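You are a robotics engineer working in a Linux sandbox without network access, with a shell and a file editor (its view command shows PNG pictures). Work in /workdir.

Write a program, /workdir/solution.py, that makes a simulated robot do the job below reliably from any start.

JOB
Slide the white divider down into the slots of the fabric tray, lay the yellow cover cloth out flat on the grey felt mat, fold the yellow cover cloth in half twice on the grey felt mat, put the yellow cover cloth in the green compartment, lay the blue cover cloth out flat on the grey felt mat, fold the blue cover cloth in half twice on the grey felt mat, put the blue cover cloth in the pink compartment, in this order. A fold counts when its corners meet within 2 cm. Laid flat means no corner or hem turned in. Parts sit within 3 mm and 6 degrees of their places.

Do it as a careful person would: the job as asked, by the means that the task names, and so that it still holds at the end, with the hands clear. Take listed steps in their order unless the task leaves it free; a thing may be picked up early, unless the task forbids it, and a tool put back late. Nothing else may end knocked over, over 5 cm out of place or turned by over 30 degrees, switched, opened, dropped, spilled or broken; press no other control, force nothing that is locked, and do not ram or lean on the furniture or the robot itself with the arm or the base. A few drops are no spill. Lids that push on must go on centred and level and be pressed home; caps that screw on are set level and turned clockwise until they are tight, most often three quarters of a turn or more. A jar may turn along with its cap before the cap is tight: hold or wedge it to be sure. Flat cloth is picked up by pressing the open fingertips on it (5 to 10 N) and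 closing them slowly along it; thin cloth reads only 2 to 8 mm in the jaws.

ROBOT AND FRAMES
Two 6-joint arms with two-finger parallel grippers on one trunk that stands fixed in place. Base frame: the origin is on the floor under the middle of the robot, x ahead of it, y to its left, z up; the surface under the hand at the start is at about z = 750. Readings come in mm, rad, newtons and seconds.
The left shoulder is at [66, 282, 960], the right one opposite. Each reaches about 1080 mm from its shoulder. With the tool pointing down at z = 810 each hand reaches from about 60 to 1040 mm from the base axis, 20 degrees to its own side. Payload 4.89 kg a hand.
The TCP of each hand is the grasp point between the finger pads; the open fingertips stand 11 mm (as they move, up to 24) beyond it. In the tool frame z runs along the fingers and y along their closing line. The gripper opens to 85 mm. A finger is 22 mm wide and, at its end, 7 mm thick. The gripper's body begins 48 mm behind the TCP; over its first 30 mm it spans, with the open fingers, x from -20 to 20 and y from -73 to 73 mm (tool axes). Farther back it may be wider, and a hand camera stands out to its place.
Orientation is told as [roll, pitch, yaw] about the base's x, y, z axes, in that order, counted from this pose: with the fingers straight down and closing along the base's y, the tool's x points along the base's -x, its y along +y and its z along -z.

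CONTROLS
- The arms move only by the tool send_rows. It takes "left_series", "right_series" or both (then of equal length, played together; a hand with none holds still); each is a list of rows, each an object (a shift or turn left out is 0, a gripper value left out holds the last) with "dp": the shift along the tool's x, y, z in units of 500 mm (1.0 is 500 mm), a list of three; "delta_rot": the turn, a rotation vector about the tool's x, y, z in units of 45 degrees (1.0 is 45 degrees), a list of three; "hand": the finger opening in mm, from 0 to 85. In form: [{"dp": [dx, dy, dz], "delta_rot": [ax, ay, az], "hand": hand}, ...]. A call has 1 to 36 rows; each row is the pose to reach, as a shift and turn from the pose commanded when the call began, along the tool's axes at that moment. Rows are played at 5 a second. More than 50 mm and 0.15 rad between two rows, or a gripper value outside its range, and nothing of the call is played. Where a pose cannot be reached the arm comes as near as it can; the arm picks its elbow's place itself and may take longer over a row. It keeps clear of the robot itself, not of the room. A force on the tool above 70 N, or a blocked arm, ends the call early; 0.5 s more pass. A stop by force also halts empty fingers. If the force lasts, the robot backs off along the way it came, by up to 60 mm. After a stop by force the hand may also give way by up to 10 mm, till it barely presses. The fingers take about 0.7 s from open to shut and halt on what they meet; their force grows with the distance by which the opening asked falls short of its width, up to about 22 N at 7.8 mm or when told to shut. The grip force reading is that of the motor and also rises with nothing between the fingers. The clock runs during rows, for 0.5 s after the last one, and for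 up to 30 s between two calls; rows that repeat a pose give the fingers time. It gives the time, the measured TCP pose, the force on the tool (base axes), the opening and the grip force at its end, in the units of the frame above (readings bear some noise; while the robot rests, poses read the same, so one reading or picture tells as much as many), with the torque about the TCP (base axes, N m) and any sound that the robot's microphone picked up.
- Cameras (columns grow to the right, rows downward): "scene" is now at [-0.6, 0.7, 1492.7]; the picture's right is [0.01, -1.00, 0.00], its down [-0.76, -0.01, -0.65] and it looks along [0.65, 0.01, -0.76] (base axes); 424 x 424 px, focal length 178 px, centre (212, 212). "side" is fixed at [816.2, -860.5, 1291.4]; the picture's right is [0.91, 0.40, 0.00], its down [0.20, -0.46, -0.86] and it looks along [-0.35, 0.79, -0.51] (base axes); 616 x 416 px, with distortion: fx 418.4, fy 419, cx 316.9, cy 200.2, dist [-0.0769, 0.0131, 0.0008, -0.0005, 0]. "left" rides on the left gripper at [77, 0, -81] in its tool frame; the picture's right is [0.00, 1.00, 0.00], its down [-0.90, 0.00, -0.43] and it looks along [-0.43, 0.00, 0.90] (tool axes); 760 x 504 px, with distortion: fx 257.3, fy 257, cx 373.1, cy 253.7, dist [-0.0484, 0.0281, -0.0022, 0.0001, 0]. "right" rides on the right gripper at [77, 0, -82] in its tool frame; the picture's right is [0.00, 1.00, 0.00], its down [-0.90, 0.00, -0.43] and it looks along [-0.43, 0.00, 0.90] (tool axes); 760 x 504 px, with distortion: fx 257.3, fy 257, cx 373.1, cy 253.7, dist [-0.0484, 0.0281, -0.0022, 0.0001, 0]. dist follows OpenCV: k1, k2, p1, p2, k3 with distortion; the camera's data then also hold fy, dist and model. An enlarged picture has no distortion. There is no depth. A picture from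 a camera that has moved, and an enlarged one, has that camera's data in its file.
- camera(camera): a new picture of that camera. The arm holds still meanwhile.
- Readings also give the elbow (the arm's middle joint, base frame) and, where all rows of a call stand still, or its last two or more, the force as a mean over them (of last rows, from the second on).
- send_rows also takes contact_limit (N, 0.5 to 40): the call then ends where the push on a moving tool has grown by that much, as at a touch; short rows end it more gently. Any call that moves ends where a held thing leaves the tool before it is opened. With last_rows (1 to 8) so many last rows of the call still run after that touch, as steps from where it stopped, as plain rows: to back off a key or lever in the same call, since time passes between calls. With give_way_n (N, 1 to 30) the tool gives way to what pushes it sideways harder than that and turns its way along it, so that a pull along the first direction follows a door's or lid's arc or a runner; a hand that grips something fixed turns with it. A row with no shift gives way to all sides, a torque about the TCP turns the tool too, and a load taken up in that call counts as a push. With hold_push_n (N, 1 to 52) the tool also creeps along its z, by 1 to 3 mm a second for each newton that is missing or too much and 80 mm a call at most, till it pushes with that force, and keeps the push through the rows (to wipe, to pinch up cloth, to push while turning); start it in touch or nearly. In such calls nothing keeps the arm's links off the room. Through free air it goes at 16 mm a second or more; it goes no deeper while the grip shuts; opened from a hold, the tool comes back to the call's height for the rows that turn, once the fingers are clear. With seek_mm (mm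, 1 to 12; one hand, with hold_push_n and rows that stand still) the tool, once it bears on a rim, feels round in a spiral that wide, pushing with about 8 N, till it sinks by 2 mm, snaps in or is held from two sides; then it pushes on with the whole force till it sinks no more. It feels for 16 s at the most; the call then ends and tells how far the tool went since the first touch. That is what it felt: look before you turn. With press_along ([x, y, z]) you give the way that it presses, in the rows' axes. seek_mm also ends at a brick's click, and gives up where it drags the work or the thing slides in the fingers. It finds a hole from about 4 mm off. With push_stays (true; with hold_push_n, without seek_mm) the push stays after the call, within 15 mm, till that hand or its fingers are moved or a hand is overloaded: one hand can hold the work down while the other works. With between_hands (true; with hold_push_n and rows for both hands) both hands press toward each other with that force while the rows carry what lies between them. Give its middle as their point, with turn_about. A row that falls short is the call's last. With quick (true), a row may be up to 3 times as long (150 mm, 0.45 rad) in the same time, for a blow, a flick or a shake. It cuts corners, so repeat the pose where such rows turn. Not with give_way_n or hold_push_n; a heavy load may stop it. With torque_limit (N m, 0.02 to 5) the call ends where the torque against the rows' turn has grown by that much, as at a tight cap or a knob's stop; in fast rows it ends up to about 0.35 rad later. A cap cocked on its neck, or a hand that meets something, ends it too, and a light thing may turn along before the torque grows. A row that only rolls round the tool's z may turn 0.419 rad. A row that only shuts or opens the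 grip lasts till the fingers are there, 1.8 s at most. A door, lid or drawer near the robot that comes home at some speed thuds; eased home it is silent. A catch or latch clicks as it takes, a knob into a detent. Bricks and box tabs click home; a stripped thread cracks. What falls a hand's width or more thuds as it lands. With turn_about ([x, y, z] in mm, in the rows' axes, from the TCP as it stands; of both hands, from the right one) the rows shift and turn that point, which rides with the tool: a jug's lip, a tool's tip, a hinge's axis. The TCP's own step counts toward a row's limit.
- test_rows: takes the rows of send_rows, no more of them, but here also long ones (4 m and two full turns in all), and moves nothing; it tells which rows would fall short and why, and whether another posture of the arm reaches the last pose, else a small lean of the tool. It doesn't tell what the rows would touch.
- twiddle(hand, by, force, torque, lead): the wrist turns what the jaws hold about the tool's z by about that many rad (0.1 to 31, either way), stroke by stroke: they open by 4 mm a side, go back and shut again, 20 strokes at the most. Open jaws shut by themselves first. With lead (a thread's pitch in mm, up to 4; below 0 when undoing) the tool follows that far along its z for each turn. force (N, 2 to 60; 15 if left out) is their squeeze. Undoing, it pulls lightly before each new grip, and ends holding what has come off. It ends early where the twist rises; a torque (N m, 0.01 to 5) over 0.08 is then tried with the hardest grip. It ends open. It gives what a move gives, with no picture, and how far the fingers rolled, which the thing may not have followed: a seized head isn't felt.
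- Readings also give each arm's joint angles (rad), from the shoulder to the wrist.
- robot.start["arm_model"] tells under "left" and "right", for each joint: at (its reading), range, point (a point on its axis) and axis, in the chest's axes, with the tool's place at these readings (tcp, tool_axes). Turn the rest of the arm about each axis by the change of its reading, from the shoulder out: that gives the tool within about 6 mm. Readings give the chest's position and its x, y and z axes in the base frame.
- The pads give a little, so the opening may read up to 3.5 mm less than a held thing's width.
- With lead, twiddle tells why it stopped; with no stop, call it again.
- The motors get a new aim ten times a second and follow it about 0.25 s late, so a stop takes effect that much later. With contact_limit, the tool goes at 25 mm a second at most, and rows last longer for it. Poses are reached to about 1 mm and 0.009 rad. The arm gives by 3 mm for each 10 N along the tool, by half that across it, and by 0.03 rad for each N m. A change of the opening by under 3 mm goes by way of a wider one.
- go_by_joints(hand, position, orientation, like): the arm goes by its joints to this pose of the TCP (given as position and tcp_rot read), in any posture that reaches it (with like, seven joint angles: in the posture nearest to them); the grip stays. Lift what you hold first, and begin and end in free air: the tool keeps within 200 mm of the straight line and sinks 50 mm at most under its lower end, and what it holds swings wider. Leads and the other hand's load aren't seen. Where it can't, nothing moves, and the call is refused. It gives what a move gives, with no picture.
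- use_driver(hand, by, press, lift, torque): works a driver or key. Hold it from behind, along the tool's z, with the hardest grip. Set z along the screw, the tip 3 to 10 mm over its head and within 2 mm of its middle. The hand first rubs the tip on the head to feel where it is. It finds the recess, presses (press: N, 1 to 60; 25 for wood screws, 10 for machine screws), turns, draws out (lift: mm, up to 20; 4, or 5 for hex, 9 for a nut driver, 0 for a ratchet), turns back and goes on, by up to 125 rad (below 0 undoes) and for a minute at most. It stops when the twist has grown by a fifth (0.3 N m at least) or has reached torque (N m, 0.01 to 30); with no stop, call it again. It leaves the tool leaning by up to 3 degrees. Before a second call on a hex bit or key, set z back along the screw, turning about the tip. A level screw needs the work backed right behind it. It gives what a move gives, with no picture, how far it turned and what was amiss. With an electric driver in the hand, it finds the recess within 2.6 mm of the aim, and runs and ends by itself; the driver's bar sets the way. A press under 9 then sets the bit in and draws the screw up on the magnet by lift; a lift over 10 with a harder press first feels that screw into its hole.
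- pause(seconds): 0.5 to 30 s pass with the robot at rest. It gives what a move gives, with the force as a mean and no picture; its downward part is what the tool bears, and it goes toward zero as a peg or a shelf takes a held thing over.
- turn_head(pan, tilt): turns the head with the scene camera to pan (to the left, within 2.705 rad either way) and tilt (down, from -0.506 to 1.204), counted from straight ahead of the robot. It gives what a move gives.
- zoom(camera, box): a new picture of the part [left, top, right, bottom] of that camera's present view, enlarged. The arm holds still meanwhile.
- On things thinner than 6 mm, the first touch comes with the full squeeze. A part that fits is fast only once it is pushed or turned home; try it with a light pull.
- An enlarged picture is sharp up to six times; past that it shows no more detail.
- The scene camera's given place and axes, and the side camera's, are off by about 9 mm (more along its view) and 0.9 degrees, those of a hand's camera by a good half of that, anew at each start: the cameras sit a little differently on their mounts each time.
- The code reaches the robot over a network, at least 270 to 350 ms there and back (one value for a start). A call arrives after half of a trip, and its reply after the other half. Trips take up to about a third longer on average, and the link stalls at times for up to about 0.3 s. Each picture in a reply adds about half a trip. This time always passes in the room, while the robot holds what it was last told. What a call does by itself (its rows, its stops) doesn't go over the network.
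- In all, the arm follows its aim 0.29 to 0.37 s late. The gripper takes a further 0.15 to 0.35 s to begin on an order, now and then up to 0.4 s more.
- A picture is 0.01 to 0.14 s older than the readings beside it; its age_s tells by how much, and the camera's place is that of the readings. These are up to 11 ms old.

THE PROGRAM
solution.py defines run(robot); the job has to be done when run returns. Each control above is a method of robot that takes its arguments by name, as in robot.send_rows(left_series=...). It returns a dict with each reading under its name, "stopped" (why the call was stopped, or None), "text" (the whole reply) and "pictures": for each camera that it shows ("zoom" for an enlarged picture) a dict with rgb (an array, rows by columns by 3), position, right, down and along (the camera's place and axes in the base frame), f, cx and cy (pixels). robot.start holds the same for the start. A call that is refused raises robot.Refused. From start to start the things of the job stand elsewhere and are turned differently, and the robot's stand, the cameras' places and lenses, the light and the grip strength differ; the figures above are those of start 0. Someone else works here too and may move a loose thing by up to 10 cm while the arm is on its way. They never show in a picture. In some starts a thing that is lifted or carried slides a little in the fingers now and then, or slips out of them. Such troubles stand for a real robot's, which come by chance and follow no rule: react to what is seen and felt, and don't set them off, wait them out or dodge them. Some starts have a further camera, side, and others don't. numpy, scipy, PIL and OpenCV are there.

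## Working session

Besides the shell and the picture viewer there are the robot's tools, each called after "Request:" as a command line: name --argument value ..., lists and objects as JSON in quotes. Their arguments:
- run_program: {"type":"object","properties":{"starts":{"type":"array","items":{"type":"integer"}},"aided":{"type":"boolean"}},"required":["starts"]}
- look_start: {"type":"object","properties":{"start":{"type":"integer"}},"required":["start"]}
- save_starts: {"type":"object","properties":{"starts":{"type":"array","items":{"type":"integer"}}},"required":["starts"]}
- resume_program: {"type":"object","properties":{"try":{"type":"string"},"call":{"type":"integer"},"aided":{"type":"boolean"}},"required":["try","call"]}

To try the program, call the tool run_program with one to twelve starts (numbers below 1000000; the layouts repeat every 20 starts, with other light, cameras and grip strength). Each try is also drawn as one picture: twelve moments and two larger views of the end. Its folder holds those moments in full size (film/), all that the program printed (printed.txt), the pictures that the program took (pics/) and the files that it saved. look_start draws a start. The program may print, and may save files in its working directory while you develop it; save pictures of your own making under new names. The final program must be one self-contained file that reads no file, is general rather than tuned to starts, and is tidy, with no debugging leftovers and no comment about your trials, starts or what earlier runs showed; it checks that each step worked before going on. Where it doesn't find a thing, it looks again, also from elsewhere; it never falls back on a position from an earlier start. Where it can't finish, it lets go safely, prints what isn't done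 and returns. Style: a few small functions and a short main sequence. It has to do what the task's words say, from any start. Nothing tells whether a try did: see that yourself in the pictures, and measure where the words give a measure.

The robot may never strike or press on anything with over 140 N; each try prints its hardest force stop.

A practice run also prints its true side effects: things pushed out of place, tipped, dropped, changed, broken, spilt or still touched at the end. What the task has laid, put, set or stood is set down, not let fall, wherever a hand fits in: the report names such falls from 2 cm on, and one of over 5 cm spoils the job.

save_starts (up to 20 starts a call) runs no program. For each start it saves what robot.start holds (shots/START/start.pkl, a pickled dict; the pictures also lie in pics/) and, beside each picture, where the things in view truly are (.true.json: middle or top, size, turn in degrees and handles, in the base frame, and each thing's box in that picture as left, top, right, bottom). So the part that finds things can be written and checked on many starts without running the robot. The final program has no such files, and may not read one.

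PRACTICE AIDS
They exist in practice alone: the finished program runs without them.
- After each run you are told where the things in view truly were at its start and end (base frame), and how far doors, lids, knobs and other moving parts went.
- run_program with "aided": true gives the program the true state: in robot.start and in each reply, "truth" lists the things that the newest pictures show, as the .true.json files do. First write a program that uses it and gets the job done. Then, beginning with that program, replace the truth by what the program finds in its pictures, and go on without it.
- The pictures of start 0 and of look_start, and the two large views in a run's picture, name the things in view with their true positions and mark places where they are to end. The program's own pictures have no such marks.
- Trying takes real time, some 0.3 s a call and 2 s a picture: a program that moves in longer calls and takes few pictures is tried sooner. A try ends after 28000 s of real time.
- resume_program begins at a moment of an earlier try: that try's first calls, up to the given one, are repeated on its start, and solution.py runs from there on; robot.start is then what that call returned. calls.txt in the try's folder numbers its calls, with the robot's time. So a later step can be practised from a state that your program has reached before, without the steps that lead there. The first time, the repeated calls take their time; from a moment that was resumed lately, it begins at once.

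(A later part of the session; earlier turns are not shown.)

```bash
cd /workdir && cat src/40_cloth.py
```

```text
# ---------------------------------------------------------------- seeing a cloth

CLOTH_COLOURS = {"yellow": Colour(55, 18, 0.41, 1.01), "blue": Colour(217, 25, 0.26, 1.01)}
CLOTH_SIDE = 277.0
TUCKED = 7.0
Corner = namedtuple("Corner", "tip inward angle bend index")


def cloth_in(view, colour, region, step=1.0):
    """The outline of the largest patch of that colour and of a cloth's size, a point each millimetre."""
    plan = Plan(view, region, step)
    found = [ring for ring in plan.outlines(plan.mask(CLOTH_COLOURS[colour]), closing=9, opening=3)
             if 9000 < area(ring) and Box.around(ring, 0).size[0] < 1.6 * CLOTH_SIDE]
    if not found:
        return None
    ring = gaussian_filter1d(found[0], 1.0, axis=0, mode="wrap")
    ring = np.vstack([ring, ring[:1]])
    run = np.r_[0, np.cumsum(distance(ring[1:], ring[:-1]))]
    return np.transpose([np.interp(np.arange(0, run[-1]), run, ring[:, k]) for k in (0, 1)])


def find_cloth(eyes, colour, near=None, z=None):
    """The cloth's whole outline, seen from straight above."""
    z = z or eyes.mat.z + 2
    for _ in range(4):
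        if near is None:
            near = eyes.search(lambda view: cloth_in(view, colour, TABLE.sized(560, 1080), 3.0),
                               f"{colour} cloth", eyes.mat.point([0, 300])).mean(0)
        view = eyes.look(near)
        outline = cloth_in(view, colour, square(near, 640, z))
        if outline is not None and view.shows(outline, z):
            return outline
        near = None if outline is None else Box.around(outline, z).centre
    raise Failed(f"the {colour} cloth could not be seen whole")


def side_from(outline, index, way):
    """Direction of the outline as it leaves a point, and how far it strays from a line."""
    points = outline[(index + way * np.arange(5, 36)) % len(outline)]
    centred = points - points.mean(0)
    direction = np.linalg.svd(centred)[2][0]
    direction *= np.sign(direction @ (points[-1] - points[0]))
    return direction, np.std(centred @ across(direction))


def corners_of(outline):
    """The outline's outward corners."""
    ahead, behind = np.roll(outline, -14, 0) - outline, np.roll(outline, 14, 0) - outline
    angles = (bearing(behind.T) - bearing(ahead.T)) % 360
    corners = []
    for index in np.flatnonzero((angles < 145) & (angles == minimum_filter1d(angles, 25, mode="wrap"))):
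        (first, bend_a), (second, bend_b) = (side_from(outline, index, way) for way in (1, -1))
        angle = (bearing(second) - bearing(first)) % 360
        if angle < 150:
            inward = heading(bearing(first) + angle / 2)
            corners.append(Corner(outline[index] - inward, inward, angle, max(bend_a, bend_b), index))
    return corners


def trueness(corner):
    """Near 1 for what looks like one of the cloth's own corners lying free."""
    width = 22 if corner.angle > 88 else 60
    return np.exp(-((corner.angle - 88) / width) ** 2 - (corner.bend / 3.0) ** 2)


def meeting_point(first, second):
    """Where the straight lines through two sets of points meet."""
    normals = [np.linalg.svd(points - points.mean(0), full_matrices=False)[2][1] for points in (first, second)]
    return np.linalg.solve(normals, [normal @ points.mean(0) for normal, points in zip(normals, (first, second))])


def quad_of(outline):
    """The four places where a spread cloth's edges would meet if its corners lay flat, anticlockwise."""
    count = len(outline)
    tips = [distance(outline, corner).argmin() for corner in Box.around(outline, 0).corners]
    return np.array([meeting_point(*(outline[(tip + way * np.arange(45, 150)) % count] for way in (1, -1)))
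                     for tip in tips])


def shortfalls(outline, corners):
    """How far the outline stays from each of these corners."""
    return distance(corners[:, None], outline).min(1)


def edge_point(outline, start, way):
    """Where the outline is met on the way out from a point within it."""
    ahead = outline[(outline - start) @ way > 0]
    near_line = ahead[np.abs((ahead - start) @ across(way)) < 25]
    return start + way * np.median((near_line - start) @ way)


def openness(outline):
    return area(outline) / CLOTH_SIDE ** 2


def lies_flat(outline, mat):
    """Whether the outline is the cloth's full square, with all four corners out, wholly on the mat."""
    if not 0.97 < openness(outline) < 1.06 or mat.outside(outline).max() > -3:
        return False
    quad = quad_of(outline)
    return distance(quad, np.roll(quad, 1, 0)).min() > CLOTH_SIDE - 7 and shortfalls(outline, quad).max() < TUCKED


# ---------------------------------------------------------------- pinching

CORNER_PINCHES = ((16.0, 60.0), (21.0, 62.0), (26.0, 60.0))
TOP_LAYER_PINCH = (42.0, 36.0)
THICK_GRIP = 3.6
RELEASE_HEIGHT = 25.0
HAND_PARTS = np.array([[0, 0, 52], [0, 45, 28], [0, -45, 28], [88, 0, 32], [-45, 0, 25]], float)


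def level_of(xy, mat, tray):
    """The height of a cloth that lies at this place."""
    return FLOOR_Z + 12 if tray.outside(xy) < 0 else mat.z + 2 if mat.outside(xy) < 0 else TABLE.z + 1


def clear_of_walls(pose, tray):
    return (tray.outside(footprint(pose)).min() > 12
            or any(floor_of(tray, name).outside(footprint(pose)).max() < -10 for name in FLOOR_PLACES))


def hands_clear(poses):
    """Whether two upright hands in these poses, with their cameras, keep apart."""
    left, right = (pose.pos[:2] + HAND_PARTS[:, :2] @ tool_axes(pose.angles)[:2, :2].T for pose in poses.values())
    return (distance(left[:, None], right) - HAND_PARTS[:, 2:] - HAND_PARTS[:, 2]).min() > 10


def corner_pose(corner, mat, tray, near_yaw, pinch_size):
    """Open fingers to both sides of the corner, set deeper if the mat's edge would lie between them."""
    depth, opening = pinch_size
    angles = aim(wrap(bearing(corner.inward), 180, near_yaw))
    poses = [tips_at(xy, level_of(xy, mat, tray) + 2, angles, width)
             for deeper, width in ((0, opening), (6, 0.75 * opening), (14, 0.7 * opening), (22, 0.7 * opening))
             for xy in [corner.tip + (depth + deeper) * corner.inward]]
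    return next((pose for pose in poses if abs(np.sign(mat.outside(footprint(pose))).sum()) == 4), poses[0])


def gather(arms, poses, final=0.0):
    """Presses the open fingertips on the cloth at these poses and shuts them slowly."""
    arms.move(raised(poses, 80))
    arms.move_exactly(raised(poses, 25), 1.5)
    arms.move(poses, speed=100)
    down = -tool_axes(next(iter(poses.values())).angles)[2]
    for _ in range(3):
        widest = max(arms.opening(hand) for hand in poses)
        shares = [1, 1, 1, *np.arange(widest - 10, 19, -10) / widest, 0, 0]
        rows = {hand: [arms.commanded[hand]._replace(grip=np.clip(share * arms.opening(hand), final, 85))
                       for share in shares] for hand in poses}
        if not arms.play(rows, hold_push_n=7.5, press_along=down.tolist()):
            return


def pinch(arms, poses, lift=45.0):
    """Pinches the cloth up at these poses and lifts it a little."""
    gather(arms, poses)
    arms.move({hand: pose.shifted(lift * UP)._replace(grip=0) for hand, pose in poses.items()}, speed=100, rest=2)
    if not all(map(arms.holds, poses)):
        raise Mishap("a pinch did not take")


def draw_out(arms, mat, hand, turn=0.0):
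    """Lets the cloth hang from one hand and trails it across the mat; gives the place where it was let go."""
    way = unit([1.0, -OUTWARD[hand]])
    now = arms.commanded[hand]
    angles = aim(np.clip(now.angles[2] + turn, -YAW_LIMIT, YAW_LIMIT))
    end = tips_at(mat.centre + 170 * way, mat.z + RELEASE_HEIGHT, angles)
    top = end.shifted(xyz(-385 * way, 365))
    arms.move({hand: Pose(xyz(now.pos + 0.2 * (top.pos - now.pos), max(now.pos[2], mat.z + 220)))},
              {hand: top, other(hand): parked(other(hand))}, rest=4)
    arms.move({hand: end}, speed=120, rest=1)
    arms.let_go([hand])
    return end.pos[:2]


def set_down(arms, mat):
    """Lays down whatever cloth the hands still hold and takes them clear."""
    holding = [hand for hand in HANDS if arms.holds(hand)]
    height = max((arms.pose(hand).pos[2] - tip_reach(0) - mat.z for hand in holding), default=0)
    kept = holding[:1] if height > 70 else []
    if 25 < height <= 70:
        arms.move(raised({hand: arms.commanded[hand] for hand in holding}, 25 - height), speed=100)
    arms.let_go([hand for hand in HANDS if hand not in kept])
    for hand in kept:
        arms.move({other(hand): parked(other(hand))})
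        draw_out(arms, mat, hand)
    arms.park()


# ---------------------------------------------------------------- laying a cloth flat

BEFORE_TABLE = 50.0
BRUSH_INSET = 50.0
# The way of a brushing fingertip from where it touched the cloth, as run and rise.
BRUSH_STROKE = ((0, 2), (14, 2), (28, 2), (34, 6.5), (42, 9.5), (54, 9.5), (77, 4))
Grip = namedtuple("Grip", "place doubtful")


def draw(arms, mat, tray, corners, pinch_size):
    """Draws the cloth out by the first corner within reach."""
    for corner in corners:
        for hand in (hand_for(corner.tip), other(hand_for(corner.tip))):
            turn = wrap(-45 * OUTWARD[hand] - bearing(-corner.inward))
            start = {hand: corner_pose(corner, mat, tray, np.clip(-turn / 2, -45, 45), pinch_size)}
            if clear_of_walls(start[hand], tray) and arms.can_reach(raised(start, 100), start):
                pinch(arms, start)
                doubtful = arms.opening(hand) > THICK_GRIP or pinch_size == TOP_LAYER_PINCH
                return [Grip(draw_out(arms, mat, hand, turn), doubtful)]
    raise Failed("no corner of the cloth is within reach")


def abreast(mat, x, gap, height, angles):
    return {hand: tips_at((x, mat.centre[1] + OUTWARD[hand] * gap / 2), mat.z + height, angles[hand]) for hand in HANDS}


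def swing(starts, ends, steps=4):
    """Stages on which the hands rise and circle each other at a steady distance."""
    (middle, line), (goal, _) = (((poses["left"].pos + poses["right"].pos) / 2, poses["left"].pos - poses["right"].pos)
                                 for poses in (starts, ends))
    turn, gap = wrap(90 - bearing(line)), np.linalg.norm(line[:2]) - 8
    return [{hand: Pose(xyz(middle[:2] + t * (goal - middle)[:2]
                            + OUTWARD[hand] * gap / 2 * heading(bearing(line) + t * turn),
                            middle[2] + np.sqrt(t) * (goal - middle)[2]), starts[hand].angles + aim(t * turn), 0)
             for hand in HANDS} for t in np.linspace(0, 1, steps + 1)[1:]]


def plan_spread(arms, eyes, tray, left, right, pinch_size):
    """How the hands can take these corners: their poses and their way up to before the table; or None."""
    turn = wrap(90 - bearing(left.tip - right.tip))
    starts = {hand: corner_pose(corner, eyes.mat, tray, -turn / 2, pinch_size)
              for hand, corner in zip(HANDS, (left, right))}
    tops = abreast(eyes.mat, eyes.brink - BEFORE_TABLE, 0, CLOTH_SIDE + 20, {hand: aim() for hand in HANDS})
    rise = swing(starts, tops, 2 if abs(turn) < 25 else 4)
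    if (abs(turn) < 105 and hands_clear(starts) and all(clear_of_walls(pose, tray) for pose in starts.values())
            and arms.can_reach(raised(starts, 80), starts, *rise)):
        return starts, rise
    return None


def stretch(arms):
    """Parts the hands until the cloth between them is nearly taut; gives their distance."""
    start = dict(arms.commanded)
    steps = np.arange(2.5, max(340 - distance(start["left"].pos, start["right"].pos), 10) / 2, 2.5)
    arms.play({hand: [start[hand].shifted([0, OUTWARD[hand] * step, 0]) for step in steps] for hand in HANDS},
              contact_limit=1.5)
    return distance(arms.commanded["left"].pos, arms.commanded["right"].pos)


def spread(arms, eyes, starts, rise):
    """Hangs the cloth by two corners before the table and draws it over the table's edge onto the mat."""
    pinch(arms, starts)
    thick = {hand: arms.opening(hand) > THICK_GRIP for hand in HANDS}
    arms.move(*rise, rest=3)
    gap, angles = stretch(arms) - 6, {hand: pose.angles for hand, pose in rise[-1].items()}
    places = np.linspace(eyes.brink - BEFORE_TABLE, eyes.mat.centre[0] + CLOTH_SIDE / 2 - 10, 4)
    knots = np.c_[places, [110, 100, 72, RELEASE_HEIGHT]]
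    arms.move(abreast(eyes.mat, places[0], gap, knots[0, 1], angles))
    arms.follow([abreast(eyes.mat, x, gap, height, angles) for x, height in through(knots, np.ptp(places) / 20)])
    grips = [Grip(arms.commanded[hand].pos[:2], thick[hand] or not 230 < gap < 290) for hand in HANDS]
    arms.let_go(HANDS)
    return grips


def edge_odds(outline, a, b):
    """The log odds that the outline from corner a on to corner b is one of the cloth's own edges."""
    span, length = distance(a.tip, b.tip), (b.index - a.index) % len(outline)
    if not 150 < span < 1.1 * CLOTH_SIDE or length > len(outline) / 2:
        return -np.inf
    aside = np.roll(outline, -a.index, 0)[12:length - 12] @ across(unit(b.tip - a.tip))
    run = np.linspace(-1, 1, len(aside))
    roughness = np.std(aside - np.polyval(np.polyfit(run, aside, 2), run))
    return (2.8 * np.exp(-((length - CLOTH_SIDE) / 45) ** 2) + 2.0 * np.exp(-roughness / 1.5)
            - 0.5 * max(span - CLOTH_SIDE - 3, 0) + np.sort([trueness(a), trueness(b)]) @ [0.8, 2.0] - 5)


def pairs_to_take(outline, corners, grips, whim):
    """Pairs of corners for the left and the right hand, the most promising first.

    The table's edge opens what is tucked under, so a tuck that has come over it unopened is turned over.
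    """
    quad = quad_of(outline) if openness(outline) > 0.84 else None
    turn_over = quad is not None and quad[shortfalls(outline, quad).argmax(), 0] < quad[:, 0].mean()
    ranked = []
    for a, b in itertools.permutations(corners, 2):
        again = [grip.doubtful for grip in grips if distance([a.tip, b.tip], grip.place).min() < 50]
        odds = edge_odds(outline, a, b) - 0.5 * sum(again) - 1.5 * (len(again) > 1)
        if odds > -4.2:
            ranked += [(odds + whim(), b, a), (odds + whim() + (0.8 if turn_over else -0.3), a, b)]
    return [pair for _, *pair in sorted(ranked, key=lambda entry: -entry[0])]


def unfold(arms, eyes, tray, outline, grips, whim, pinch_size, afresh):
    """Spreads the cloth by two corners if it can, else draws it out by one; gives where it was let go."""
    corners, middle = corners_of(outline), outline.mean(0)
    arms.park()
    if not afresh and openness(outline) > 0.3:
        for pair in pairs_to_take(outline, corners, grips, whim):
            plan = plan_spread(arms, eyes, tray, *pair, pinch_size)
            if plan:
                return spread(arms, eyes, *plan)
    corners.sort(key=lambda corner: 0.7 * any(grip.doubtful and distance(corner.tip, grip.place) < 50 for grip in grips)
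                 - trueness(corner) - 0.3 * whim())
    anywhere = [Corner(middle - pinch_size[0] * heading(yaw), heading(yaw), 180, 0, 0) for yaw in (0, 90)]
    return draw(arms, eyes.mat, tray, corners + anywhere, pinch_size)


def squared(quad, mat):
    """The corners of the fully spread cloth, on the mat, that lie nearest to these."""
    spokes = (quad - quad.mean(0)) @ [1, 1j]
    yaw = np.degrees(np.angle(spokes @ (-1j) ** np.arange(4)))
    corners = mat.local(quad.mean(0) + (CLOTH_SIDE + 3) / np.sqrt(2) * heading(yaw + 90 * np.arange(4)).T)
    room = mat.size / 2 - 12
    return mat.point(corners - np.maximum(corners.max(0) - room, 0) - np.minimum(corners.min(0) + room, 0))


def rub(arms, starts, ends):
    """Presses the shut fingertips on the cloth and drags it from the starts to the ends."""
    length = max(distance(starts[hand].pos, ends[hand].pos) for hand in starts)
    arms.play({hand: [pose.shifted(share * (ends[hand].pos - pose.pos)) for share in (0, 0, 0, *eased(length / 6), 1)]
               for hand, pose in starts.items()}, hold_push_n=3.5)


def corner_pairs(quad):
    """The near and the far corners' numbers, for each hand the one on its side."""
    return [dict(zip(HANDS, pair[np.argsort(-quad[pair, 1])])) for pair in np.argsort(quad[:, 0]).reshape(2, 2)]


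def smooth(arms, mat, outline):
    """Presses the corners down, two at a time, and strokes them outward."""
    quad = quad_of(outline)
    tips, goals = outline[distance(quad[:, None], outline).argmin(1)], squared(quad, mat)
    ways = [unit(quad.mean(0) - corner) for corner in quad]
    for pair in corner_pairs(quad):
        starts, ends = ({hand: tips_at(places[i] + 11 * ways[i], mat.z + 4, aim(wrap(bearing(ways[i]), 180)))
                         for hand, i in pair.items()} for places in (tips, goals))
        arms.move(raised(starts, 50))
        arms.move(starts, speed=70)
        rub(arms, starts, ends)
        arms.move(raised(arms.commanded, 55))


def turned_in(outline):
    """Places on the outline, with their ways outward, where the far hem or else corners may lie turned in."""
    quad = quad_of(outline)
    near, far = corner_pairs(quad)
    if max(distance(quad[near[hand]], quad[far[hand]]) for hand in HANDS) < CLOTH_SIDE - 18:
        left, right = quad[far["left"]], quad[far["right"]]
        way = across(unit(right - left))
        return [{hand: (edge_point(outline, right + share * (left - right) - 60 * way, way), way)
                 for hand, share in zip(HANDS, shares)} for shares in ((0.9, 0.3), (0.7, 0.1))]
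    tips = outline[distance(quad[:, None], outline).argmin(1)]
    return [{hand: (tips[i], unit(quad[i] - quad.mean(0))) for hand, i in pair.items()}
            for pair in (near, far) if distance(tips, quad)[list(pair.values())].max() > TUCKED]


def brush(arms, mat, outline):
    """Skims outward over the cloth's rim with the shut fingertips, which turns out what lies turned in on top."""
    for places in turned_in(outline):
        starts = {hand: tips_at(xy - BRUSH_INSET * way, mat.z + 4, aim(wrap(bearing(way), 90, -55 * OUTWARD[hand])))
                  for hand, (xy, way) in places.items()}
        arms.move(raised(starts, 50))
        arms.move(starts, speed=70)
        rub(arms, starts, starts)
        arms.follow([{hand: arms.commanded[hand].shifted(xyz(run * way, rise)) for hand, (_, way) in places.items()}
                     for run, rise in through(BRUSH_STROKE, 12)])
        arms.move(raised(arms.commanded, 50))


def touch_up(outline, mat, done):
    """The strokes that may yet flatten the cloth after those done, or None; they do not open what is tucked under."""
    if openness(outline) < 0.82 or mat.outside(outline).max() > 8:
        return None
    quad = quad_of(outline)
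    missing, ironed = shortfalls(outline, quad), done.count(smooth)
    if done[-1:] != [brush] and ironed < 3 and missing.max() < 30 and turned_in(outline):
        return brush
    if ironed == 0:
        return smooth if openness(outline) > 0.86 and missing[np.argsort(quad[:, 0])[:2]].max() < 13 else None
    return smooth if openness(outline) > 0.95 and ironed < 4 and missing.max() < (13 if ironed < 2 else 9) else None


def stalled(history):
    """Whether the last turns have not opened the cloth further; the more open it is, the more turns it gets."""
    turns = 1 if history[-1] < 0.45 else 3 if history[-1] < 0.6 else 4
    return history[-1] < 0.8 and len(history) > turns and max(history[-turns:]) < max(history[:-turns]) + 0.08


def lay_flat(arms, eyes, tray, colour, near, folded):
    """Works on the cloth until it is seen to lie flat on the mat; gives its outline."""
    mat, chance = eyes.mat, np.random.default_rng(int(arms.readings["time"]))
    grips, history, done, misses = [], [], [], 0

    def whim():
        """A random share in the choice of corners; it grows while the cloth stays nearly flat but not flat."""
        return chance.random() * (0.3 + 0.8 * sum(share > 0.8 for share in history))

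    while arms.in_time():
        outline = find_cloth(eyes, colour, near)
        share, near = openness(outline), outline.mean(0)
        if done[-1:] == [smooth] and lies_flat(outline, mat):
            return outline
        try:
            if strokes := touch_up(outline, mat, done):
                done.append(strokes)
                strokes(arms, mat, outline)
                continue
            afresh, done = stalled(history + [share]) or mat.outside(near) > 0, []
            top_only = share < 0.6 and (folded or afresh and bool(history) and chance.random() < 0.5)
            grips = unfold(arms, eyes, tray, outline, grips, whim,
                           TOP_LAYER_PINCH if top_only else CORNER_PINCHES[misses % 3], afresh or top_only)
            history = [] if afresh else history + [share]
            near, folded, misses = mat.centre, False, max(misses - 1, 0)
        except Mishap:
            set_down(arms, mat)
            misses += 1
    raise Failed(f"the time ran out before the {colour} cloth was put away")
```

```bash
cd /workdir && cat src/50_fold.py
```

```text
# ---------------------------------------------------------------- folding

HALF_SIDE = CLOTH_SIDE / 2
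MIDDLE_PINCH = (13.0, 40.0)
OVERHANG = 16.0
CLAMP_INSET = 13.0
CLAMP_OPENING = 62.0
CLAMP_TILTS = (46.0, -50.0)
SPLAY = 11.0
# The lower fingertip's way under the overhang: ahead of the table's edge, above its top, the tool's tilt.
UNDER_OVERHANG = ((-29, 16, 38), (-25, -28, 40), (-5, -27, 42), (-5, -10, 45), (-5, 1, 46))


def corner_toward(outline, way):
    return outline[np.argmax(outline @ way)]


def is_rectangle(outline, size, mat):
    """Whether the outline is a rectangle of about that size, with no layer far astray and its middle on the mat."""
    excess = np.sort(Box.around(outline, mat.z).size) - np.sort(size)
    return (excess.min() > -12 and excess.max() < 13 and mat.outside(outline.mean(0)) < -HALF_SIDE / 2
            and shortfalls(outline, fit_box(outline, mat.z).corners).max() < 13)


def trail(arms, ends, way, rise):
    """Lifts hanging cloth that high over these poses, brushes its hems backward and lays it down on a slope."""
    runs, rises = np.cumsum([0, 15, 1.1 * (rise - 37), 110]), [0, 1, rise - 35, rise]

    def back(run):
        return {hand: pose.shifted(xyz(-run * way, np.interp(run, runs, rises))) for hand, pose in ends.items()}

    top = raised(back(runs[-1]), 12)
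    arms.move({hand: Pose(xyz(arms.commanded[hand].pos, pose.pos[2])) for hand, pose in top.items()}, speed=100)
    arms.move(top, back(runs[-1]), speed=120, rest=3)
    arms.follow([back(runs[-1] * (1 - share)) for share in eased(runs[-1] / 14)])


def fold_once(arms, eyes, colour, outline):
    """Lifts the cloth by its middle line and lays it down halved, its near end just over the table's edge."""
    mat, quad, (depth, opening) = eyes.mat, quad_of(outline), MIDDLE_PINCH
    near, *_, far = sorted((quad + np.roll(quad, 1, 0)) / 2, key=lambda middle: middle[0])
    line = unit(far - near)
    starts = {hand: tips_at(edge_point(outline, (near + far) / 2, side * line) - depth * side * line,
                            mat.z + 4, aim(bearing(line)), opening) for hand, side in OUTWARD.items()}
    pinch(arms, starts)
    span = distance(starts["left"].pos, starts["right"].pos) - 2
    middle = np.array([eyes.brink - OVERHANG + depth + span / 2, mat.centre[1] - 65])
    trail(arms, {hand: tips_at(middle + [side * span / 2, 0], mat.z + 14, aim()) for hand, side in OUTWARD.items()},
          heading(-90), HALF_SIDE - opening / 2 - 7)
    arms.let_go(HANDS, 22)
    outline = find_cloth(eyes, colour, middle + [0, HALF_SIDE / 2])
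    if not is_rectangle(outline, (CLOTH_SIDE, HALF_SIDE), mat):
        raise Mishap("the first fold came out askew")
    return outline


def clamping(hand, yaw, tilt):
    """Tool angles for holding an edge flat: fingers closing along the bearing yaw, tilted toward it."""
    side = OUTWARD[hand]
    return Rotation.from_euler("ZXY", [yaw - 90 * side, side * tilt, -SPLAY], degrees=True).as_euler("xyz", degrees=True)


def lower_jaw_at(xy, z, angles, opening):
    """The pose that brings the tip of the lower finger's pad to a point."""
    closing = tool_axes(angles)[:, 1]
    return tips_at(xy, z, angles, opening).shifted(closing * np.sign(closing[2]) * opening / 2)


def clamp(arms, places, yaw):
    """Brings a finger of each hand under the cloth at these places on the table's edge and shuts the other on it."""
    def jaws(ahead, height, tilt, opening=CLAMP_OPENING):
        return {hand: lower_jaw_at(places[hand] + [ahead, 0], TABLE.z + height, clamping(hand, yaw, tilt), opening)
                for hand in HANDS}

    over = {hand: pose.shifted([0, 30 * OUTWARD[hand], 0]) for hand, pose in jaws(17, 120, 15).items()}
    stages = [jaws(*knot) for knot in UNDER_OVERHANG]
    arms.move(over, *stages[:2])
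    arms.move(stages[2], speed=60)
    arms.move(*stages[3:], speed=40)
    openings = [CLAMP_OPENING, CLAMP_OPENING, 50, 38, 26, 14, 0, 0, 0]
    ahead, height, tilt = UNDER_OVERHANG[-1]
    arms.follow([{hand: pose._replace(grip=ordered) for hand, pose in jaws(ahead, height + 1, tilt, opening).items()}
                 for opening, ordered in zip(openings, openings[1:])])
    if not all(map(arms.holds, HANDS)):
        raise Mishap("the end of the cloth was not caught")


def unclamp(arms, yaw):
    """Lifts the upper fingers off the cloth, draws the lower ones out along the bearing and takes the hands up."""
    tips = {hand: fingertips(pose._replace(grip=0)) for hand, pose in arms.commanded.items()}

    def jaws(out, up, tilt, opening=40.0):
        return {hand: lower_jaw_at(tip[:2] + out * heading(yaw), tip[2] + up, clamping(hand, yaw, tilt), opening)
                for hand, tip in tips.items()}

    arms.follow([jaws(0, 2, CLAMP_TILTS[1], opening) for opening in (12, 24, 36, 40, 40, 40)])
    arms.move(jaws(26, 3, -46), speed=50)
    clear = jaws(40, 40, -34)
    arms.move(clear, {hand: Pose(pose.pos + [-20, 40 * OUTWARD[hand], 90], aim(-90 * OUTWARD[hand]))
                      for hand, pose in clear.items()})


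def corner_below(eyes, colour, near, way):
    """The corner of the cloth that lies on the mat near that place, as the left hand's camera sees it."""
    plan = Plan(eyes.wide("left"), square(near, 160, eyes.mat.z + 3))
    for outline in plan.outlines(plan.mask(CLOTH_COLOURS[colour]), closing=5, opening=3)[:1]:
        if distance(corner_toward(outline, way), near) < 25:
            return corner_toward(outline, way)
    return near


def fold_again(arms, eyes, colour, outline):
    """Clamps the overhanging end of the halved cloth and turns it over onto the far end."""
    mat, box = eyes.mat, fit_box(outline, eyes.mat.z).facing(0)
    ahead, aside = box.axes
    ends = {"left": corner_toward(outline, aside - ahead), "right": box.point(-box.size / 2)}
    if not all(abs(eyes.brink - end[0] - OVERHANG) < 10 for end in ends.values()):
        raise Mishap("the halved cloth does not lie over the table's edge")
    clamp(arms, {hand: np.array([eyes.brink, ends[hand][1] - side * CLAMP_INSET]) for hand, side in OUTWARD.items()},
          box.yaw)
    grips = {hand: fingertips(arms.commanded[hand]._replace(grip=0))[:2] for hand in HANDS}
    corner = corner_toward(outline, ahead + aside)
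    to_grip = (ends["left"] - grips["left"]) @ ahead * ahead - CLAMP_INSET * aside

    def turned(share, shift, height):
        return {hand: tips_at(grips[hand] + share * shift, mat.z + height + 2 * (hand == "right"),
                              clamping(hand, box.yaw, np.interp(share, [0, 1], CLAMP_TILTS))) for hand in HANDS}

    short = ((corner + to_grip - grips["left"]) @ ahead - 35) * ahead
    arms.follow([turned(share, short, np.interp(share, [0, 0.4, 0.65, 1], [8, 80, 80, 36]))
                 for share in (*eased(16), 1, 1)])
    corner = corner_below(eyes, colour, corner, ahead + aside)
    arms.move(turned(1, corner + to_grip - grips["left"], 12), speed=50, rest=2)
    unclamp(arms, box.yaw)
    outline = find_cloth(eyes, colour, corner - HALF_SIDE / 2 * (ahead + aside))
    if not is_rectangle(outline, (HALF_SIDE, HALF_SIDE), mat):
        raise Mishap("the second fold came out askew")
    return outline


# ---------------------------------------------------------------- stowing

STACK_PINCH = (17.0, 74.0)
STACK_SPAN = HALF_SIDE - 29
PAT_RUNS = (0.0, 0.0)
# The fingertips' ways as run, height and the tool's tilt: up off the mat, and in from a compartment's near wall.
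OFF_MAT = ((0, 8, 0), (10, 54, 0), (30, 92, 0), (60, 132, 0))
INTO_COMPARTMENT = ((10, 140, 4), (45, 108, 4), (80, 82, 8), (110, 52, 11), (131, 15, 14))


def cornerwise(hand, yaw, tilt=0.0, splay=SPLAY):
    """Tool angles for that hand's far corner of a folded cloth; the hands lean back by tilt and apart by splay."""
    side = OUTWARD[hand]
    lean = Rotation.from_euler("ZYX", [yaw, -tilt, -side * splay], degrees=True)
    return (lean * Rotation.from_euler("z", -135 * side, degrees=True)).as_euler("xyz", degrees=True)


def take_corners(arms, outline, box):
    """Pinches all layers at both far corners, one hand leaning away while the other does; gives their middle."""
    depth, opening = STACK_PINCH
    places = {hand: (box.point(box.size / 2 * [1, side]) + corner_toward(outline, outward)) / 2 - depth * outward
              for hand, side in OUTWARD.items() for outward in [heading(box.yaw + 45 * side)]}
    places["right"] += 3 * box.axes[1]
    left, right = (tips_at(places[hand], box.z + 4, cornerwise(hand, box.yaw, splay=0), opening) for hand in HANDS)
    arms.move({"left": left.shifted(115 * UP), "right": right.shifted([0, -110, 115])})
    pinch(arms, {"left": left}, lift=6)
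    arms.move({"left": tips_at(places["left"], box.z + 8, cornerwise("left", box.yaw, splay=2 * SPLAY))}, speed=40)
    pinch(arms, {"right": right}, lift=6)
    arms.move({hand: tips_at(places[hand], box.z + 8, cornerwise(hand, box.yaw)) for hand in HANDS}, speed=40)
    return (places["left"] + places["right"]) / 2


def pat(arms, floor):
    """Presses down the corners that the left hand has just let go, as the pinch leaves them standing up."""
    place, way = fingertips(arms.commanded["left"]._replace(grip=28))[:2], heading(floor.yaw + 45)
    start, end = (tips_at(place + run * way, floor.z + 12, cornerwise("left", floor.yaw, 17))
                  for run in PAT_RUNS)
    with suppress(Mishap):
        arms.move({"left": Pose(grip=0), "right": arms.commanded["right"].shifted([0, -90, 40])},
                  {"left": start.shifted(xyz(-12 * way, 36))}, rest=2)
        arms.move({"left": start}, speed=50)
        rub(arms, {"left": start}, {"left": end})
    arms.let_go(["left"], 0)


def stowed_outline(eyes, colour, floor):
    """The outline of the cloth in a compartment, without the walls that its colour tints; or None."""
    plan = Plan(eyes.look(floor.centre, 150), floor.sized(*floor.size + 60)._replace(z=floor.z + 8))
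    mask = plan.mask(CLOTH_COLOURS[colour])
    if mask.any():
        mask &= plan.val > 0.72 * np.median(plan.val[mask])
    return next(iter(plan.outlines(mask, closing=5, opening=9)), None)


def is_stowed(eyes, colour, floor):
    """Whether the cloth lies within the compartment and is still a folded square."""
    outline = stowed_outline(eyes, colour, floor)
    return (outline is not None and floor.outside(outline).max() < 11 and area(outline) > 0.7 * HALF_SIDE ** 2
            and Box.around(outline, floor.z).size[0] < HALF_SIDE + 18)


def stow(arms, eyes, colour, outline, floor):
    """Carries the folded cloth by its open edge, so that the corners stay together, and draws it in over a wall."""
    box, floor = fit_box(outline, eyes.mat.z).facing(0), floor.facing(0)
    start = take_corners(arms, outline, box)

    def holding(frame, xy, height, tilt):
        return {hand: tips_at(xy + side * STACK_SPAN / 2 * frame.axes[1], frame.z + height,
                              cornerwise(hand, frame.yaw, tilt)) for hand, side in OUTWARD.items()}

    off = [holding(box, start - run * box.axes[0], *rest) for run, *rest in through(OFF_MAT, 8)]
    into = [holding(floor, floor.point([run - floor.size[0] / 2, 0]), *rest)
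            for run, *rest in (INTO_COMPARTMENT[0], *through(INTO_COMPARTMENT, 14))]
    arms.follow(off)
    arms.move(raised(off[-1], 35), raised(into[0], 35), speed=140, rest=1)
    arms.move(into[0], speed=70)
    arms.follow(into)
    arms.let_go(HANDS, 28, back=0)
    pat(arms, floor)
    if not is_stowed(eyes, colour, floor):
        raise Mishap("the cloth does not lie folded in its compartment")


def retried(step, arms, eyes, colour, outline, *more):
    """Does a step on the folded cloth, again after a mishap as long as the cloth has kept its shape."""
    size = np.round(Box.around(outline, 0).size / HALF_SIDE) * HALF_SIDE
    for _ in range(3):
        try:
            return step(arms, eyes, colour, outline, *more)
        except Mishap:
            set_down(arms, eyes.mat)
            outline = find_cloth(eyes, colour, outline.mean(0))
            if not is_rectangle(outline, size, eyes.mat):
                break
    raise Mishap("the cloth has to be laid out again")


def put_away(arms, eyes, tray, colour, compartment):
    """Flattens, folds and stows one cloth, beginning again wherever a step has not worked; gives the tray."""
    for attempt in itertools.count():
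        outline = lay_flat(arms, eyes, tray, colour, eyes.mat.centre if attempt else None, folded=attempt > 0)
        try:
            outline = fold_once(arms, eyes, colour, outline)
            outline = retried(fold_again, arms, eyes, colour, outline)
            tray = find_tray(eyes, tray)
            retried(stow, arms, eyes, colour, outline, floor_of(tray, compartment))
            return tray
        except Mishap:
            set_down(arms, eyes.mat)
```

```bash
cd /workdir && cat dev/b3.py && cat dev/hooks.py && cat dev/build.sh && cat dev/brief.py && cat dev/mock.py
```

```text
LIMIT = 520
FORCED = (47, 50, 49, 33)
if start_no() % 2:
    CLOTHS = dict(reversed(CLOTHS.items()))
if start_no() % 4 >= 2:
    PAT_RUNS = (-4.0, 3.0)
fit_divider = lambda arms, eyes: find_tray(eyes)


def _probe(tag):
    def f(r, arms, *a, **k):
        arms.robot.camera(camera="scene"); t = truth(_S["colour"])
        tip = fingertips(arms.pose("left")._replace(grip=0))
        if t:
            tc = np.array(t["own_corners"]); tc = tc[np.argsort(tc[:, 2])]
            log("PROBE", tag, rnd(tip - [0, 0, 750]), rnd(tc - tip), "w", arms.opening("left"), arms.opening("right"), f"S{distance(tc[:, None], tc).max():.0f}")
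    return f


wrapped("clamp", _probe("clamp"))
wrapped("unclamp", before=lambda arms, *a: _probe("landed")(None, arms))
wrapped("take_corners", _probe("corners"))
wrapped("pat", before=lambda arms, *a: _probe("released")(None, arms))
wrapped("rub", lambda r, arms, a, b: a is b and log("TOUCH", [round(fingertips(arms.pose(h)._replace(grip=0))[2], 1) for h in a], [arms.readings[h + "_contact_force"][2] for h in a]))
if start_no() in FORCED:
    def put_away(arms, eyes, tray, colour, compartment):
        near = None
        while True:
            outline = lay_flat(arms, eyes, tray, colour, near, False); near = eyes.mat.centre
            cs = sorted(sorted(corners_of(outline), key=lambda c: -trueness(c))[:4], key=lambda c: c.tip[0])[:2]
            arms.park()
            try:
                spread(arms, eyes, *plan_spread(arms, eyes, tray, *sorted(cs, key=lambda c: -c.tip[1]), CORNER_PINCHES[0]))
            except Mishap:
                set_down(arms, eyes.mat)
            _S["forced"] = True


def _enough(r, *a):
    if _S["now"] > 330:
        raise Failed("dev: one cloth is enough")


wrapped("put_away", _enough)
run = guarded(run)

# ======================= development only =======================
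import os, time, pickle, json, functools
_T0 = time.time()
_LOG = open("log.txt", "w", buffering=1)
_S = dict(now=0, n=0, reply=None, view=None, pic=0, step="")


def log(*a):
    print(f"{_S['now']:5.0f} #{_S['n']}", *a, file=_LOG)


def start_no():
    return int(os.getcwd().rsplit("start", 1)[1].split("_")[0])


def run_no():
    return int(os.path.basename(os.getcwd()).split("_")[0])


def truth(name):
    for t in (_S["reply"] or {}).get("truth") or []:
        if t["name"].startswith(name):
            return t


class Logged:
    """Robot wrapper that logs every stop and refusal."""
    def __init__(self, robot):
        self._r = robot; self.start = robot.start; self.Refused = robot.Refused
    def __getattr__(self, name):
        f = getattr(self._r, name)
        def call(**kw):
            _S["n"] += 1
            r = f(**kw)
            _S["now"] = r.get("time", _S["now"])
            if name in ("zoom", "camera"):
                _S["reply"] = r
            if name == "test_rows":
                _S["test"] = r["text"]
            else:
                extra = [l for l in r["text"].split("\n") if not l.startswith(("time", "left_", "right_", "chest", "head", "left joints", "right joints"))]
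                if r.get("stopped") or (extra and name not in ("camera", "zoom")):
                    txt = ' | '.join(extra)
                    if "as much as was asked" not in txt and (r.get("stopped") or not txt.startswith("stops so far") or "|" in txt):
                        log(f"!! {txt[:120]} w={r['left_grip_width']},{r['right_grip_width']}")
            return r
        return call


def guarded(fn):
    def run(robot):
        import traceback
        try:
            fn(Logged(robot))
            log("END")
        except Exception:
            log("EXC", traceback.format_exc())
    return run


def picture(view, region, tag, marks=(), tc=None, size=460):
    plan = Plan(view, region, region.size[0] / size)
    im = np.ascontiguousarray(np.clip(plan.rgb, 0, 255).astype(np.uint8)[:size, :size, ::-1])
    def px(p):
        q = (region.local(p) + region.size / 2) / plan.step
        return int(round(q[1])), int(round(q[0]))
    for c in marks:
        cv2.line(im, px(c.tip), px(c.tip + 16 * c.inward), (255, 255, 0), 1)
        cv2.putText(im, f"{trueness(c):.1f}", px(c.tip - 14 * c.inward + [3, -10]), 0, 0.45, (255, 255, 0), 1)
    for i, p in enumerate([] if tc is None else tc):
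        cv2.circle(im, px(p[:2]), 4, (255, 0, 255), 1)
    _S["pic"] += 1
    cv2.putText(im, f"{start_no()}.{_S['pic']} {tag}", (4, 20), 0, 0.7, (0, 0, 255), 2)
    cv2.imwrite(f"v{_S['pic']:02d}.jpg", im, [cv2.IMWRITE_JPEG_QUALITY, 93])


def wrapped(name, after=None, before=None, owner=None):
    fn = getattr(owner, name) if owner else globals()[name]
    @functools.wraps(fn)
    def w(*a, **k):
        if before: before(*a, **k)
        r = fn(*a, **k)
        if after: after(r, *a, **k)
        return r
    setattr(owner, name, w) if owner else globals().__setitem__(name, w)


def rnd(x, n=0):
    return str(np.round(x, n).astype(int if n == 0 else float).tolist()).replace(" ", "")


def _seen(o, eyes, colour, near=None, z=None):
    t = truth(colour); tc = None if t is None else np.array(t["own_corners"])
    box = fit_box(o, 0); A = area(o) / CLOTH_SIDE ** 2; step = _S["step"]
    msg = f"SEEN v{_S['pic'] + 1} {colour} after {step} A={A:.2f}"
    if A > 0.8:
        q = quad_of(o); msg += f" sh{rnd(distance(q[:, None], o).min(1))} {rnd(distance(q, np.roll(q, 1, 0)))}"
    elif step in ("fold1", "fold2", "stow"):
        msg += f" box{rnd(box.size)} around{rnd(Box.around(o, 0).size)} short{rnd(shortfalls(o, box.corners))} dent{box.outside(o).min():.0f}"
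    if t:
        D = distance(tc[:, None], tc)
        msg += f" | open {t['lies_open']} top {t['top_z']:.0f}"
        if step == "fold1":
            loc = np.c_[box.facing(0).local(tc[:, :2]), tc[:, 2] - 754]
            msg += f" GAPS {rnd(np.sort(np.diag(np.roll(D, 1, 1)))[:2])} {rnd(loc[np.argsort(loc[:, 0])])}"
        elif step in ("fold2", "stow"): msg += f" SPREAD {D.max():.0f} flat{distance(tc[:, None, :2], tc[:, :2]).max():.0f} {rnd(tc - [*tc[:, :2].mean(0), 750])}"
        elif A > 0.8:
            q = quad_of(o); order = distance(q[:, None], tc[:, :2]).argmin(1)
            msg += f" err{rnd(distance(q, tc[order, :2]))} z{rnd(tc[order, 2] - 754)}"
    log(msg)
    small = step in ("fold2", "stow") and A < 0.35
    region = square(o.mean(0), 240, 756) if small else square(eyes.mat.centre if eyes.mat.outside(o.mean(0)) < 0 else o.mean(0), 460, 756)
    picture(_S["view"], region, f"{step} {A:.2f}", [] if step in ("fold1", "fold2", "stow") else corners_of(o), tc)
    with open(f"v{_S['pic']:02d}.pkl", "wb") as f:
        pickle.dump(dict(o=o, tc=tc, step=step, colour=colour), f)


def _step(tag):
    return lambda *a, **k: _S.update(step=tag)


def tried(name, tag=None):
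    fn = globals()[name]
    @functools.wraps(fn)
    def w(*a, **k):
        if tag: _S["step"] = tag
        if _S["now"] > LIMIT: raise Failed("dev time limit")
        try:
            r = fn(*a, **k)
        except Mishap as e:
            log("MISHAP", name, str(e)[:70], "w", a[0].opening("left"), a[0].opening("right"))
            if tag in ("fold1", "fold2", "stow"): log("RESULT", tag, False)
            raise
        if tag in ("fold1", "fold2", "stow"): log("RESULT", tag, True)
        return r
    globals()[name] = w


def _pinched(ok, arms, poses, *a, **k):
    log("PINCH", _S["step"], *[f"{h[0]}{rnd(p.pos[:2])}y{p.angles[2]:.0f}o{p.grip:.0f} w{arms.opening(h)} g{arms.readings[h + '_grasp_force']:.0f}" for h, p in poses.items()])


LIMIT = 1e9
wrapped("zoom", lambda v, *a, **k: _S.update(view=v), owner=Eyes)
wrapped("find_cloth", _seen)
wrapped("pinch", _pinched)
wrapped("stretch", lambda g, arms: log(f"STRETCH {g:.0f} w", arms.opening("left"), arms.opening("right")))
for _n, _t in (("draw", "draw"), ("smooth", "iron"), ("brush", "brush"), ("spread", "spread"), ("fold_once", "fold1"), ("fold_again", "fold2"), ("stow", "stow")):
    tried(_n, _t)
tried("take_corners"); tried("clamp"); tried("straddle"); tried("hand_over"); tried("insert"); tried("take_from_stand")
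wrapped("lay_flat", before=_step("start"), after=lambda *a, **k: log("FLAT"))
wrapped("find_tray", lambda t, eyes, *a: log("TRAY", rnd(t.centre, 1), round(t.yaw, 2), "mat", rnd(eyes.mat.centre, 1), round(eyes.mat.z, 1), "true", (truth("fabric") or {}).get("centre")))
wrapped("find_stand", lambda s, *a: log("STAND", rnd(s.centre, 1), round(s.yaw, 1), rnd(s.size, 1), "true", [(truth("white") or {}).get(k) for k in ("centre", "yaw")]))
wrapped("held_offset", lambda o, arms, *a: log("OFFSET", rnd(o, 1), "w", arms.opening("right")))
wrapped("slide_in", lambda r, arms, hand, slot, aside: log("SLID", r, rnd(arms.pose(hand).pos - slot.pos, 1), arms.readings[hand + "_contact_force"]))
wrapped("divider_is_home", lambda r, *a: log("HOME", r))
wrapped("give_up", before=lambda *a: log("GIVEUP", __import__("traceback").format_exc()[-400:].replace("\n", " | ")))


def keep(view, tag):
    im = np.ascontiguousarray(view.rgb[..., ::-1]); h, w = im.shape[:2]; m = min(h, w)
    im = cv2.resize(im[(h - m) // 2:(h + m) // 2, (w - m) // 2:(w + m) // 2], (460, 460))
    _S["pic"] += 1
    cv2.putText(im, f"{start_no()}.{_S['pic']} {tag}", (4, 20), 0, 0.7, (0, 0, 255), 2)
    cv2.imwrite(f"v{_S['pic']:02d}.jpg", im)



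def _divider(d, eyes, near):
    t = truth("white") or {}
    log("DIVIDER", rnd(d.centre, 1), round(d.yaw, 1), rnd(d.size, 1), "true", {k: t.get(k) for k in ("centre", "yaw", "size")})
    keep(_S["view"], "divider")


def _stowed(o, eyes, colour, floor):
    if o is None:
        return log("STOWED none")
    _S["step"] = "stow"; _seen(o, eyes, colour)
    log("STOWED out", round(floor.outside(o).max()), "centre", rnd(floor.facing(0).local(o.mean(0))))


def _plan(r, arms, eyes, tray, left, right, size):
    if r is None and abs(wrap(90 - bearing(left.tip - right.tip))) < 105:
        log("NOPLAN", rnd(left.tip), rnd(right.tip), _S.pop("test", "hands/walls")[:160].replace("\n", "|"))
    elif r:
        log("PAIR", rnd(left.tip), rnd(right.tip), "turn", round(wrap(90 - bearing(left.tip - right.tip))), "over" if across(left.tip - right.tip) @ (_S["mid"] - left.tip) < 0 else "keep")
    _S.pop("test", None)


wrapped("find_divider", _divider)
wrapped("stowed_outline", _stowed)
wrapped("plan_spread", _plan)
wrapped("straddle", lambda r, arms, hand, d, along: log("STRADDLE", hand, along, "w", arms.opening(hand)))
wrapped("hand_over", lambda r, arms, hand, d: log("HANDED w", arms.opening(hand)))
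wrapped("put_on_mat", lambda r, arms, mat, hand: log("ONMAT z", round(arms.pose(hand).pos[2], 1), "w", arms.opening(hand)))
wrapped("clamp", lambda r, arms, places, yaw: log("CLAMP w", arms.opening("left"), arms.opening("right"), "yaw", round(yaw, 1)))
wrapped("find_cloth", lambda o, *a, **k: _S.update(mid=o.mean(0)), before=lambda eyes, colour, *a: _S.update(colour=colour))
wrapped("corner_below", lambda c, eyes, colour, near, way: log("BELOW", rnd(c - near)))
wrapped("fold_again", before=lambda arms, eyes, colour, o: log("OVERHANG", round(eyes.brink - fit_box(o, 0).facing(0).point([-fit_box(o, 0).facing(0).size[0] / 2, 0])[0])))
#!/bin/bash
cd /workdir; cat src/[1-8]*.py dev/hooks.py "$@" > solution.py; python3 -m py_compile solution.py
import sys, re, glob
for d in sorted(glob.glob(f'runs/{sys.argv[1]}_start*')):
    if len(sys.argv)>2 and d.split('start')[1] not in sys.argv[2:]: continue
    out=[]
    for l in open(d+'/log.txt'):
        m=re.search(r'SEEN v(\d+) (\w+) after (\w*) A=([\d.]+)(.*)',l)
        if m:
            v,c,st,A,rest=m.groups(); A=int(float(A)*100+.5)
            if st=='start': out.append(f'\n  {l[:5].strip()}s {c[0]} v{v}:{A}')
            elif st in('draw','spread','iron','brush'):
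                sh=re.search(r'sh\[([\d,]+)\]',rest)
                out.append(f'{st[0]}{A}'+(f"/{max(map(int,sh.group(1).split(',')))}" if sh and A>88 else ''))
            else:
                g=re.search(r'GAPS (\S+)|SPREAD (\d+) flat(\d+)',rest); a=re.search(r'around(\S+) short(\S+)',rest)
                out.append(f'{st}(v{v} {a.group(1)+a.group(2) if a else A} {g.group(0).replace("SPREAD ","S").replace("GAPS ","G") if g else ""})')
        elif 'MISHAP' in l: out.append('!'+l.split('MISHAP')[1].split(' w ')[0].strip().replace('a pinch did not take','miss').replace('a grip was lost','lost')[:38]+'!')
        elif 'FLAT' in l: out.append('FLAT')
    print(d[9:],' '.join(out))
import sys, glob, pickle; sys.path.insert(0,'dev')
import lib
from lib import *
class Robot:
    class Refused(Exception): pass
    def __init__(s):
        s.p={h:parked(h).pos.copy() for h in HANDS}; s.R={h:tool_axes(aim()) for h in HANDS}; s.w={h:85. for h in HANDS}; s.t=0; s.start=s.read()
    def read(s):
        d=dict(stopped=None,text='',time=s.t)
        for h in HANDS:
            d[h+'_position']=s.p[h].tolist(); d[h+'_tcp_rot']=Rotation.from_matrix(s.R[h]@FINGERS_DOWN).as_euler('xyz').tolist(); d[h+'_grip_width']=max(s.w[h],2.5); d[h+'_grasp_force']=0
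        return d
    def send_rows(s,**k):
        for h in HANDS:
            rows=k.get(h+'_series')
            if not rows: continue
            assert 1<=len(rows)<=36
            lp,lr=np.zeros(3),Rotation.identity()
            for r in rows:
                dp=500*np.array(r['dp']); dr=Rotation.from_rotvec(np.pi/4*np.array(r['delta_rot']))
                a,b=np.linalg.norm(dp-lp),(lr.inv()*dr).magnitude()
                assert a<=50 and b<=0.15,(a,b)
                lp,lr=dp,dr
                if 'hand' in r: assert 0<=r['hand']<=85; s.w[h]=r['hand']
            s.p[h]=s.p[h]+s.R[h]@lp; s.R[h]=s.R[h]@lr.as_matrix(); n=len(rows)
        s.t+=n/5+.9
        return s.read()
    def test_rows(s,**k): return dict(text='ok')
mat=Box(np.array([625.,-15]),MAT_SIZE,0.,753); tray=Box(np.array([633.,-315]),TRAY_SIZE,0.,FLOOR_Z)
class E: pass
eyes=E(); eyes.mat=mat
def rect(c,a,b):
    q=Box(np.array(c,float),np.array([a,b],float),2.,0).corners; q=np.vstack([q,q[:1]])
    return np.vstack([np.linspace(q[i],q[i+1],int(distance(q[i],q[i+1])),endpoint=False) for i in range(4)])
arms=Arms(Robot())
eyes.brink=405.
outs=[pickle.load(open(f,'rb')) for f in sorted(glob.glob('runs/125_start4[79]/v*.pkl'))[:60]]
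print(len(outs))
ch=np.random.default_rng(0); grips=[]
for d in outs:
    o=d['o']; arms.park(); arms.let_go(HANDS)
    lies_flat(o,mat)
    if (st:=touch_up(o,mat,[])): t=arms.robot.t; st(arms,mat,o); print(st.__name__,arms.robot.t-t)
    else: t=arms.robot.t; grips=unfold(arms,eyes,tray,o,grips,ch.random,CORNER_PINCHES[0],False)
print('spread',arms.robot.t-t)
seq=[rect([528,-20],277,139),rect([596,-20],140,141),rect([723,-315],140,141)]
lib.find_cloth=lambda *a,**k: seq.pop(0)
lib.stowed_outline=lambda *a,**k: seq.pop(0)
lib.corner_below=lambda e,c,near,way: near
t=arms.robot.t
o=fold_once(arms,eyes,'yellow',rect([625,-15],277,277)); print(arms.robot.t-t)
o=retried(fold_again,arms,eyes,'yellow',o); print(arms.robot.t-t)
retried(stow,arms,eyes,'yellow',o,floor_of(tray,'green')); print(arms.robot.t-t)
arms.move({h:Pose(grip=0) for h in HANDS}); set_down(arms,mat); give_up(arms)
ds=[Box(np.array([620.,-290]),np.array([174.,46]),80.,765),Box(np.array([625.,-15]),np.array([174.,46]),2.,765)]
lib.find_divider=lambda *a: ds.pop(0)
Arms.holds=lambda s,h: False
take_fallen(arms,eyes,'right',tray,tray.centre); lib.held_offset=lambda *a: np.zeros(2)
insert(arms,eyes,'right',slot_of(tray,mat),False)
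print('ok')
```

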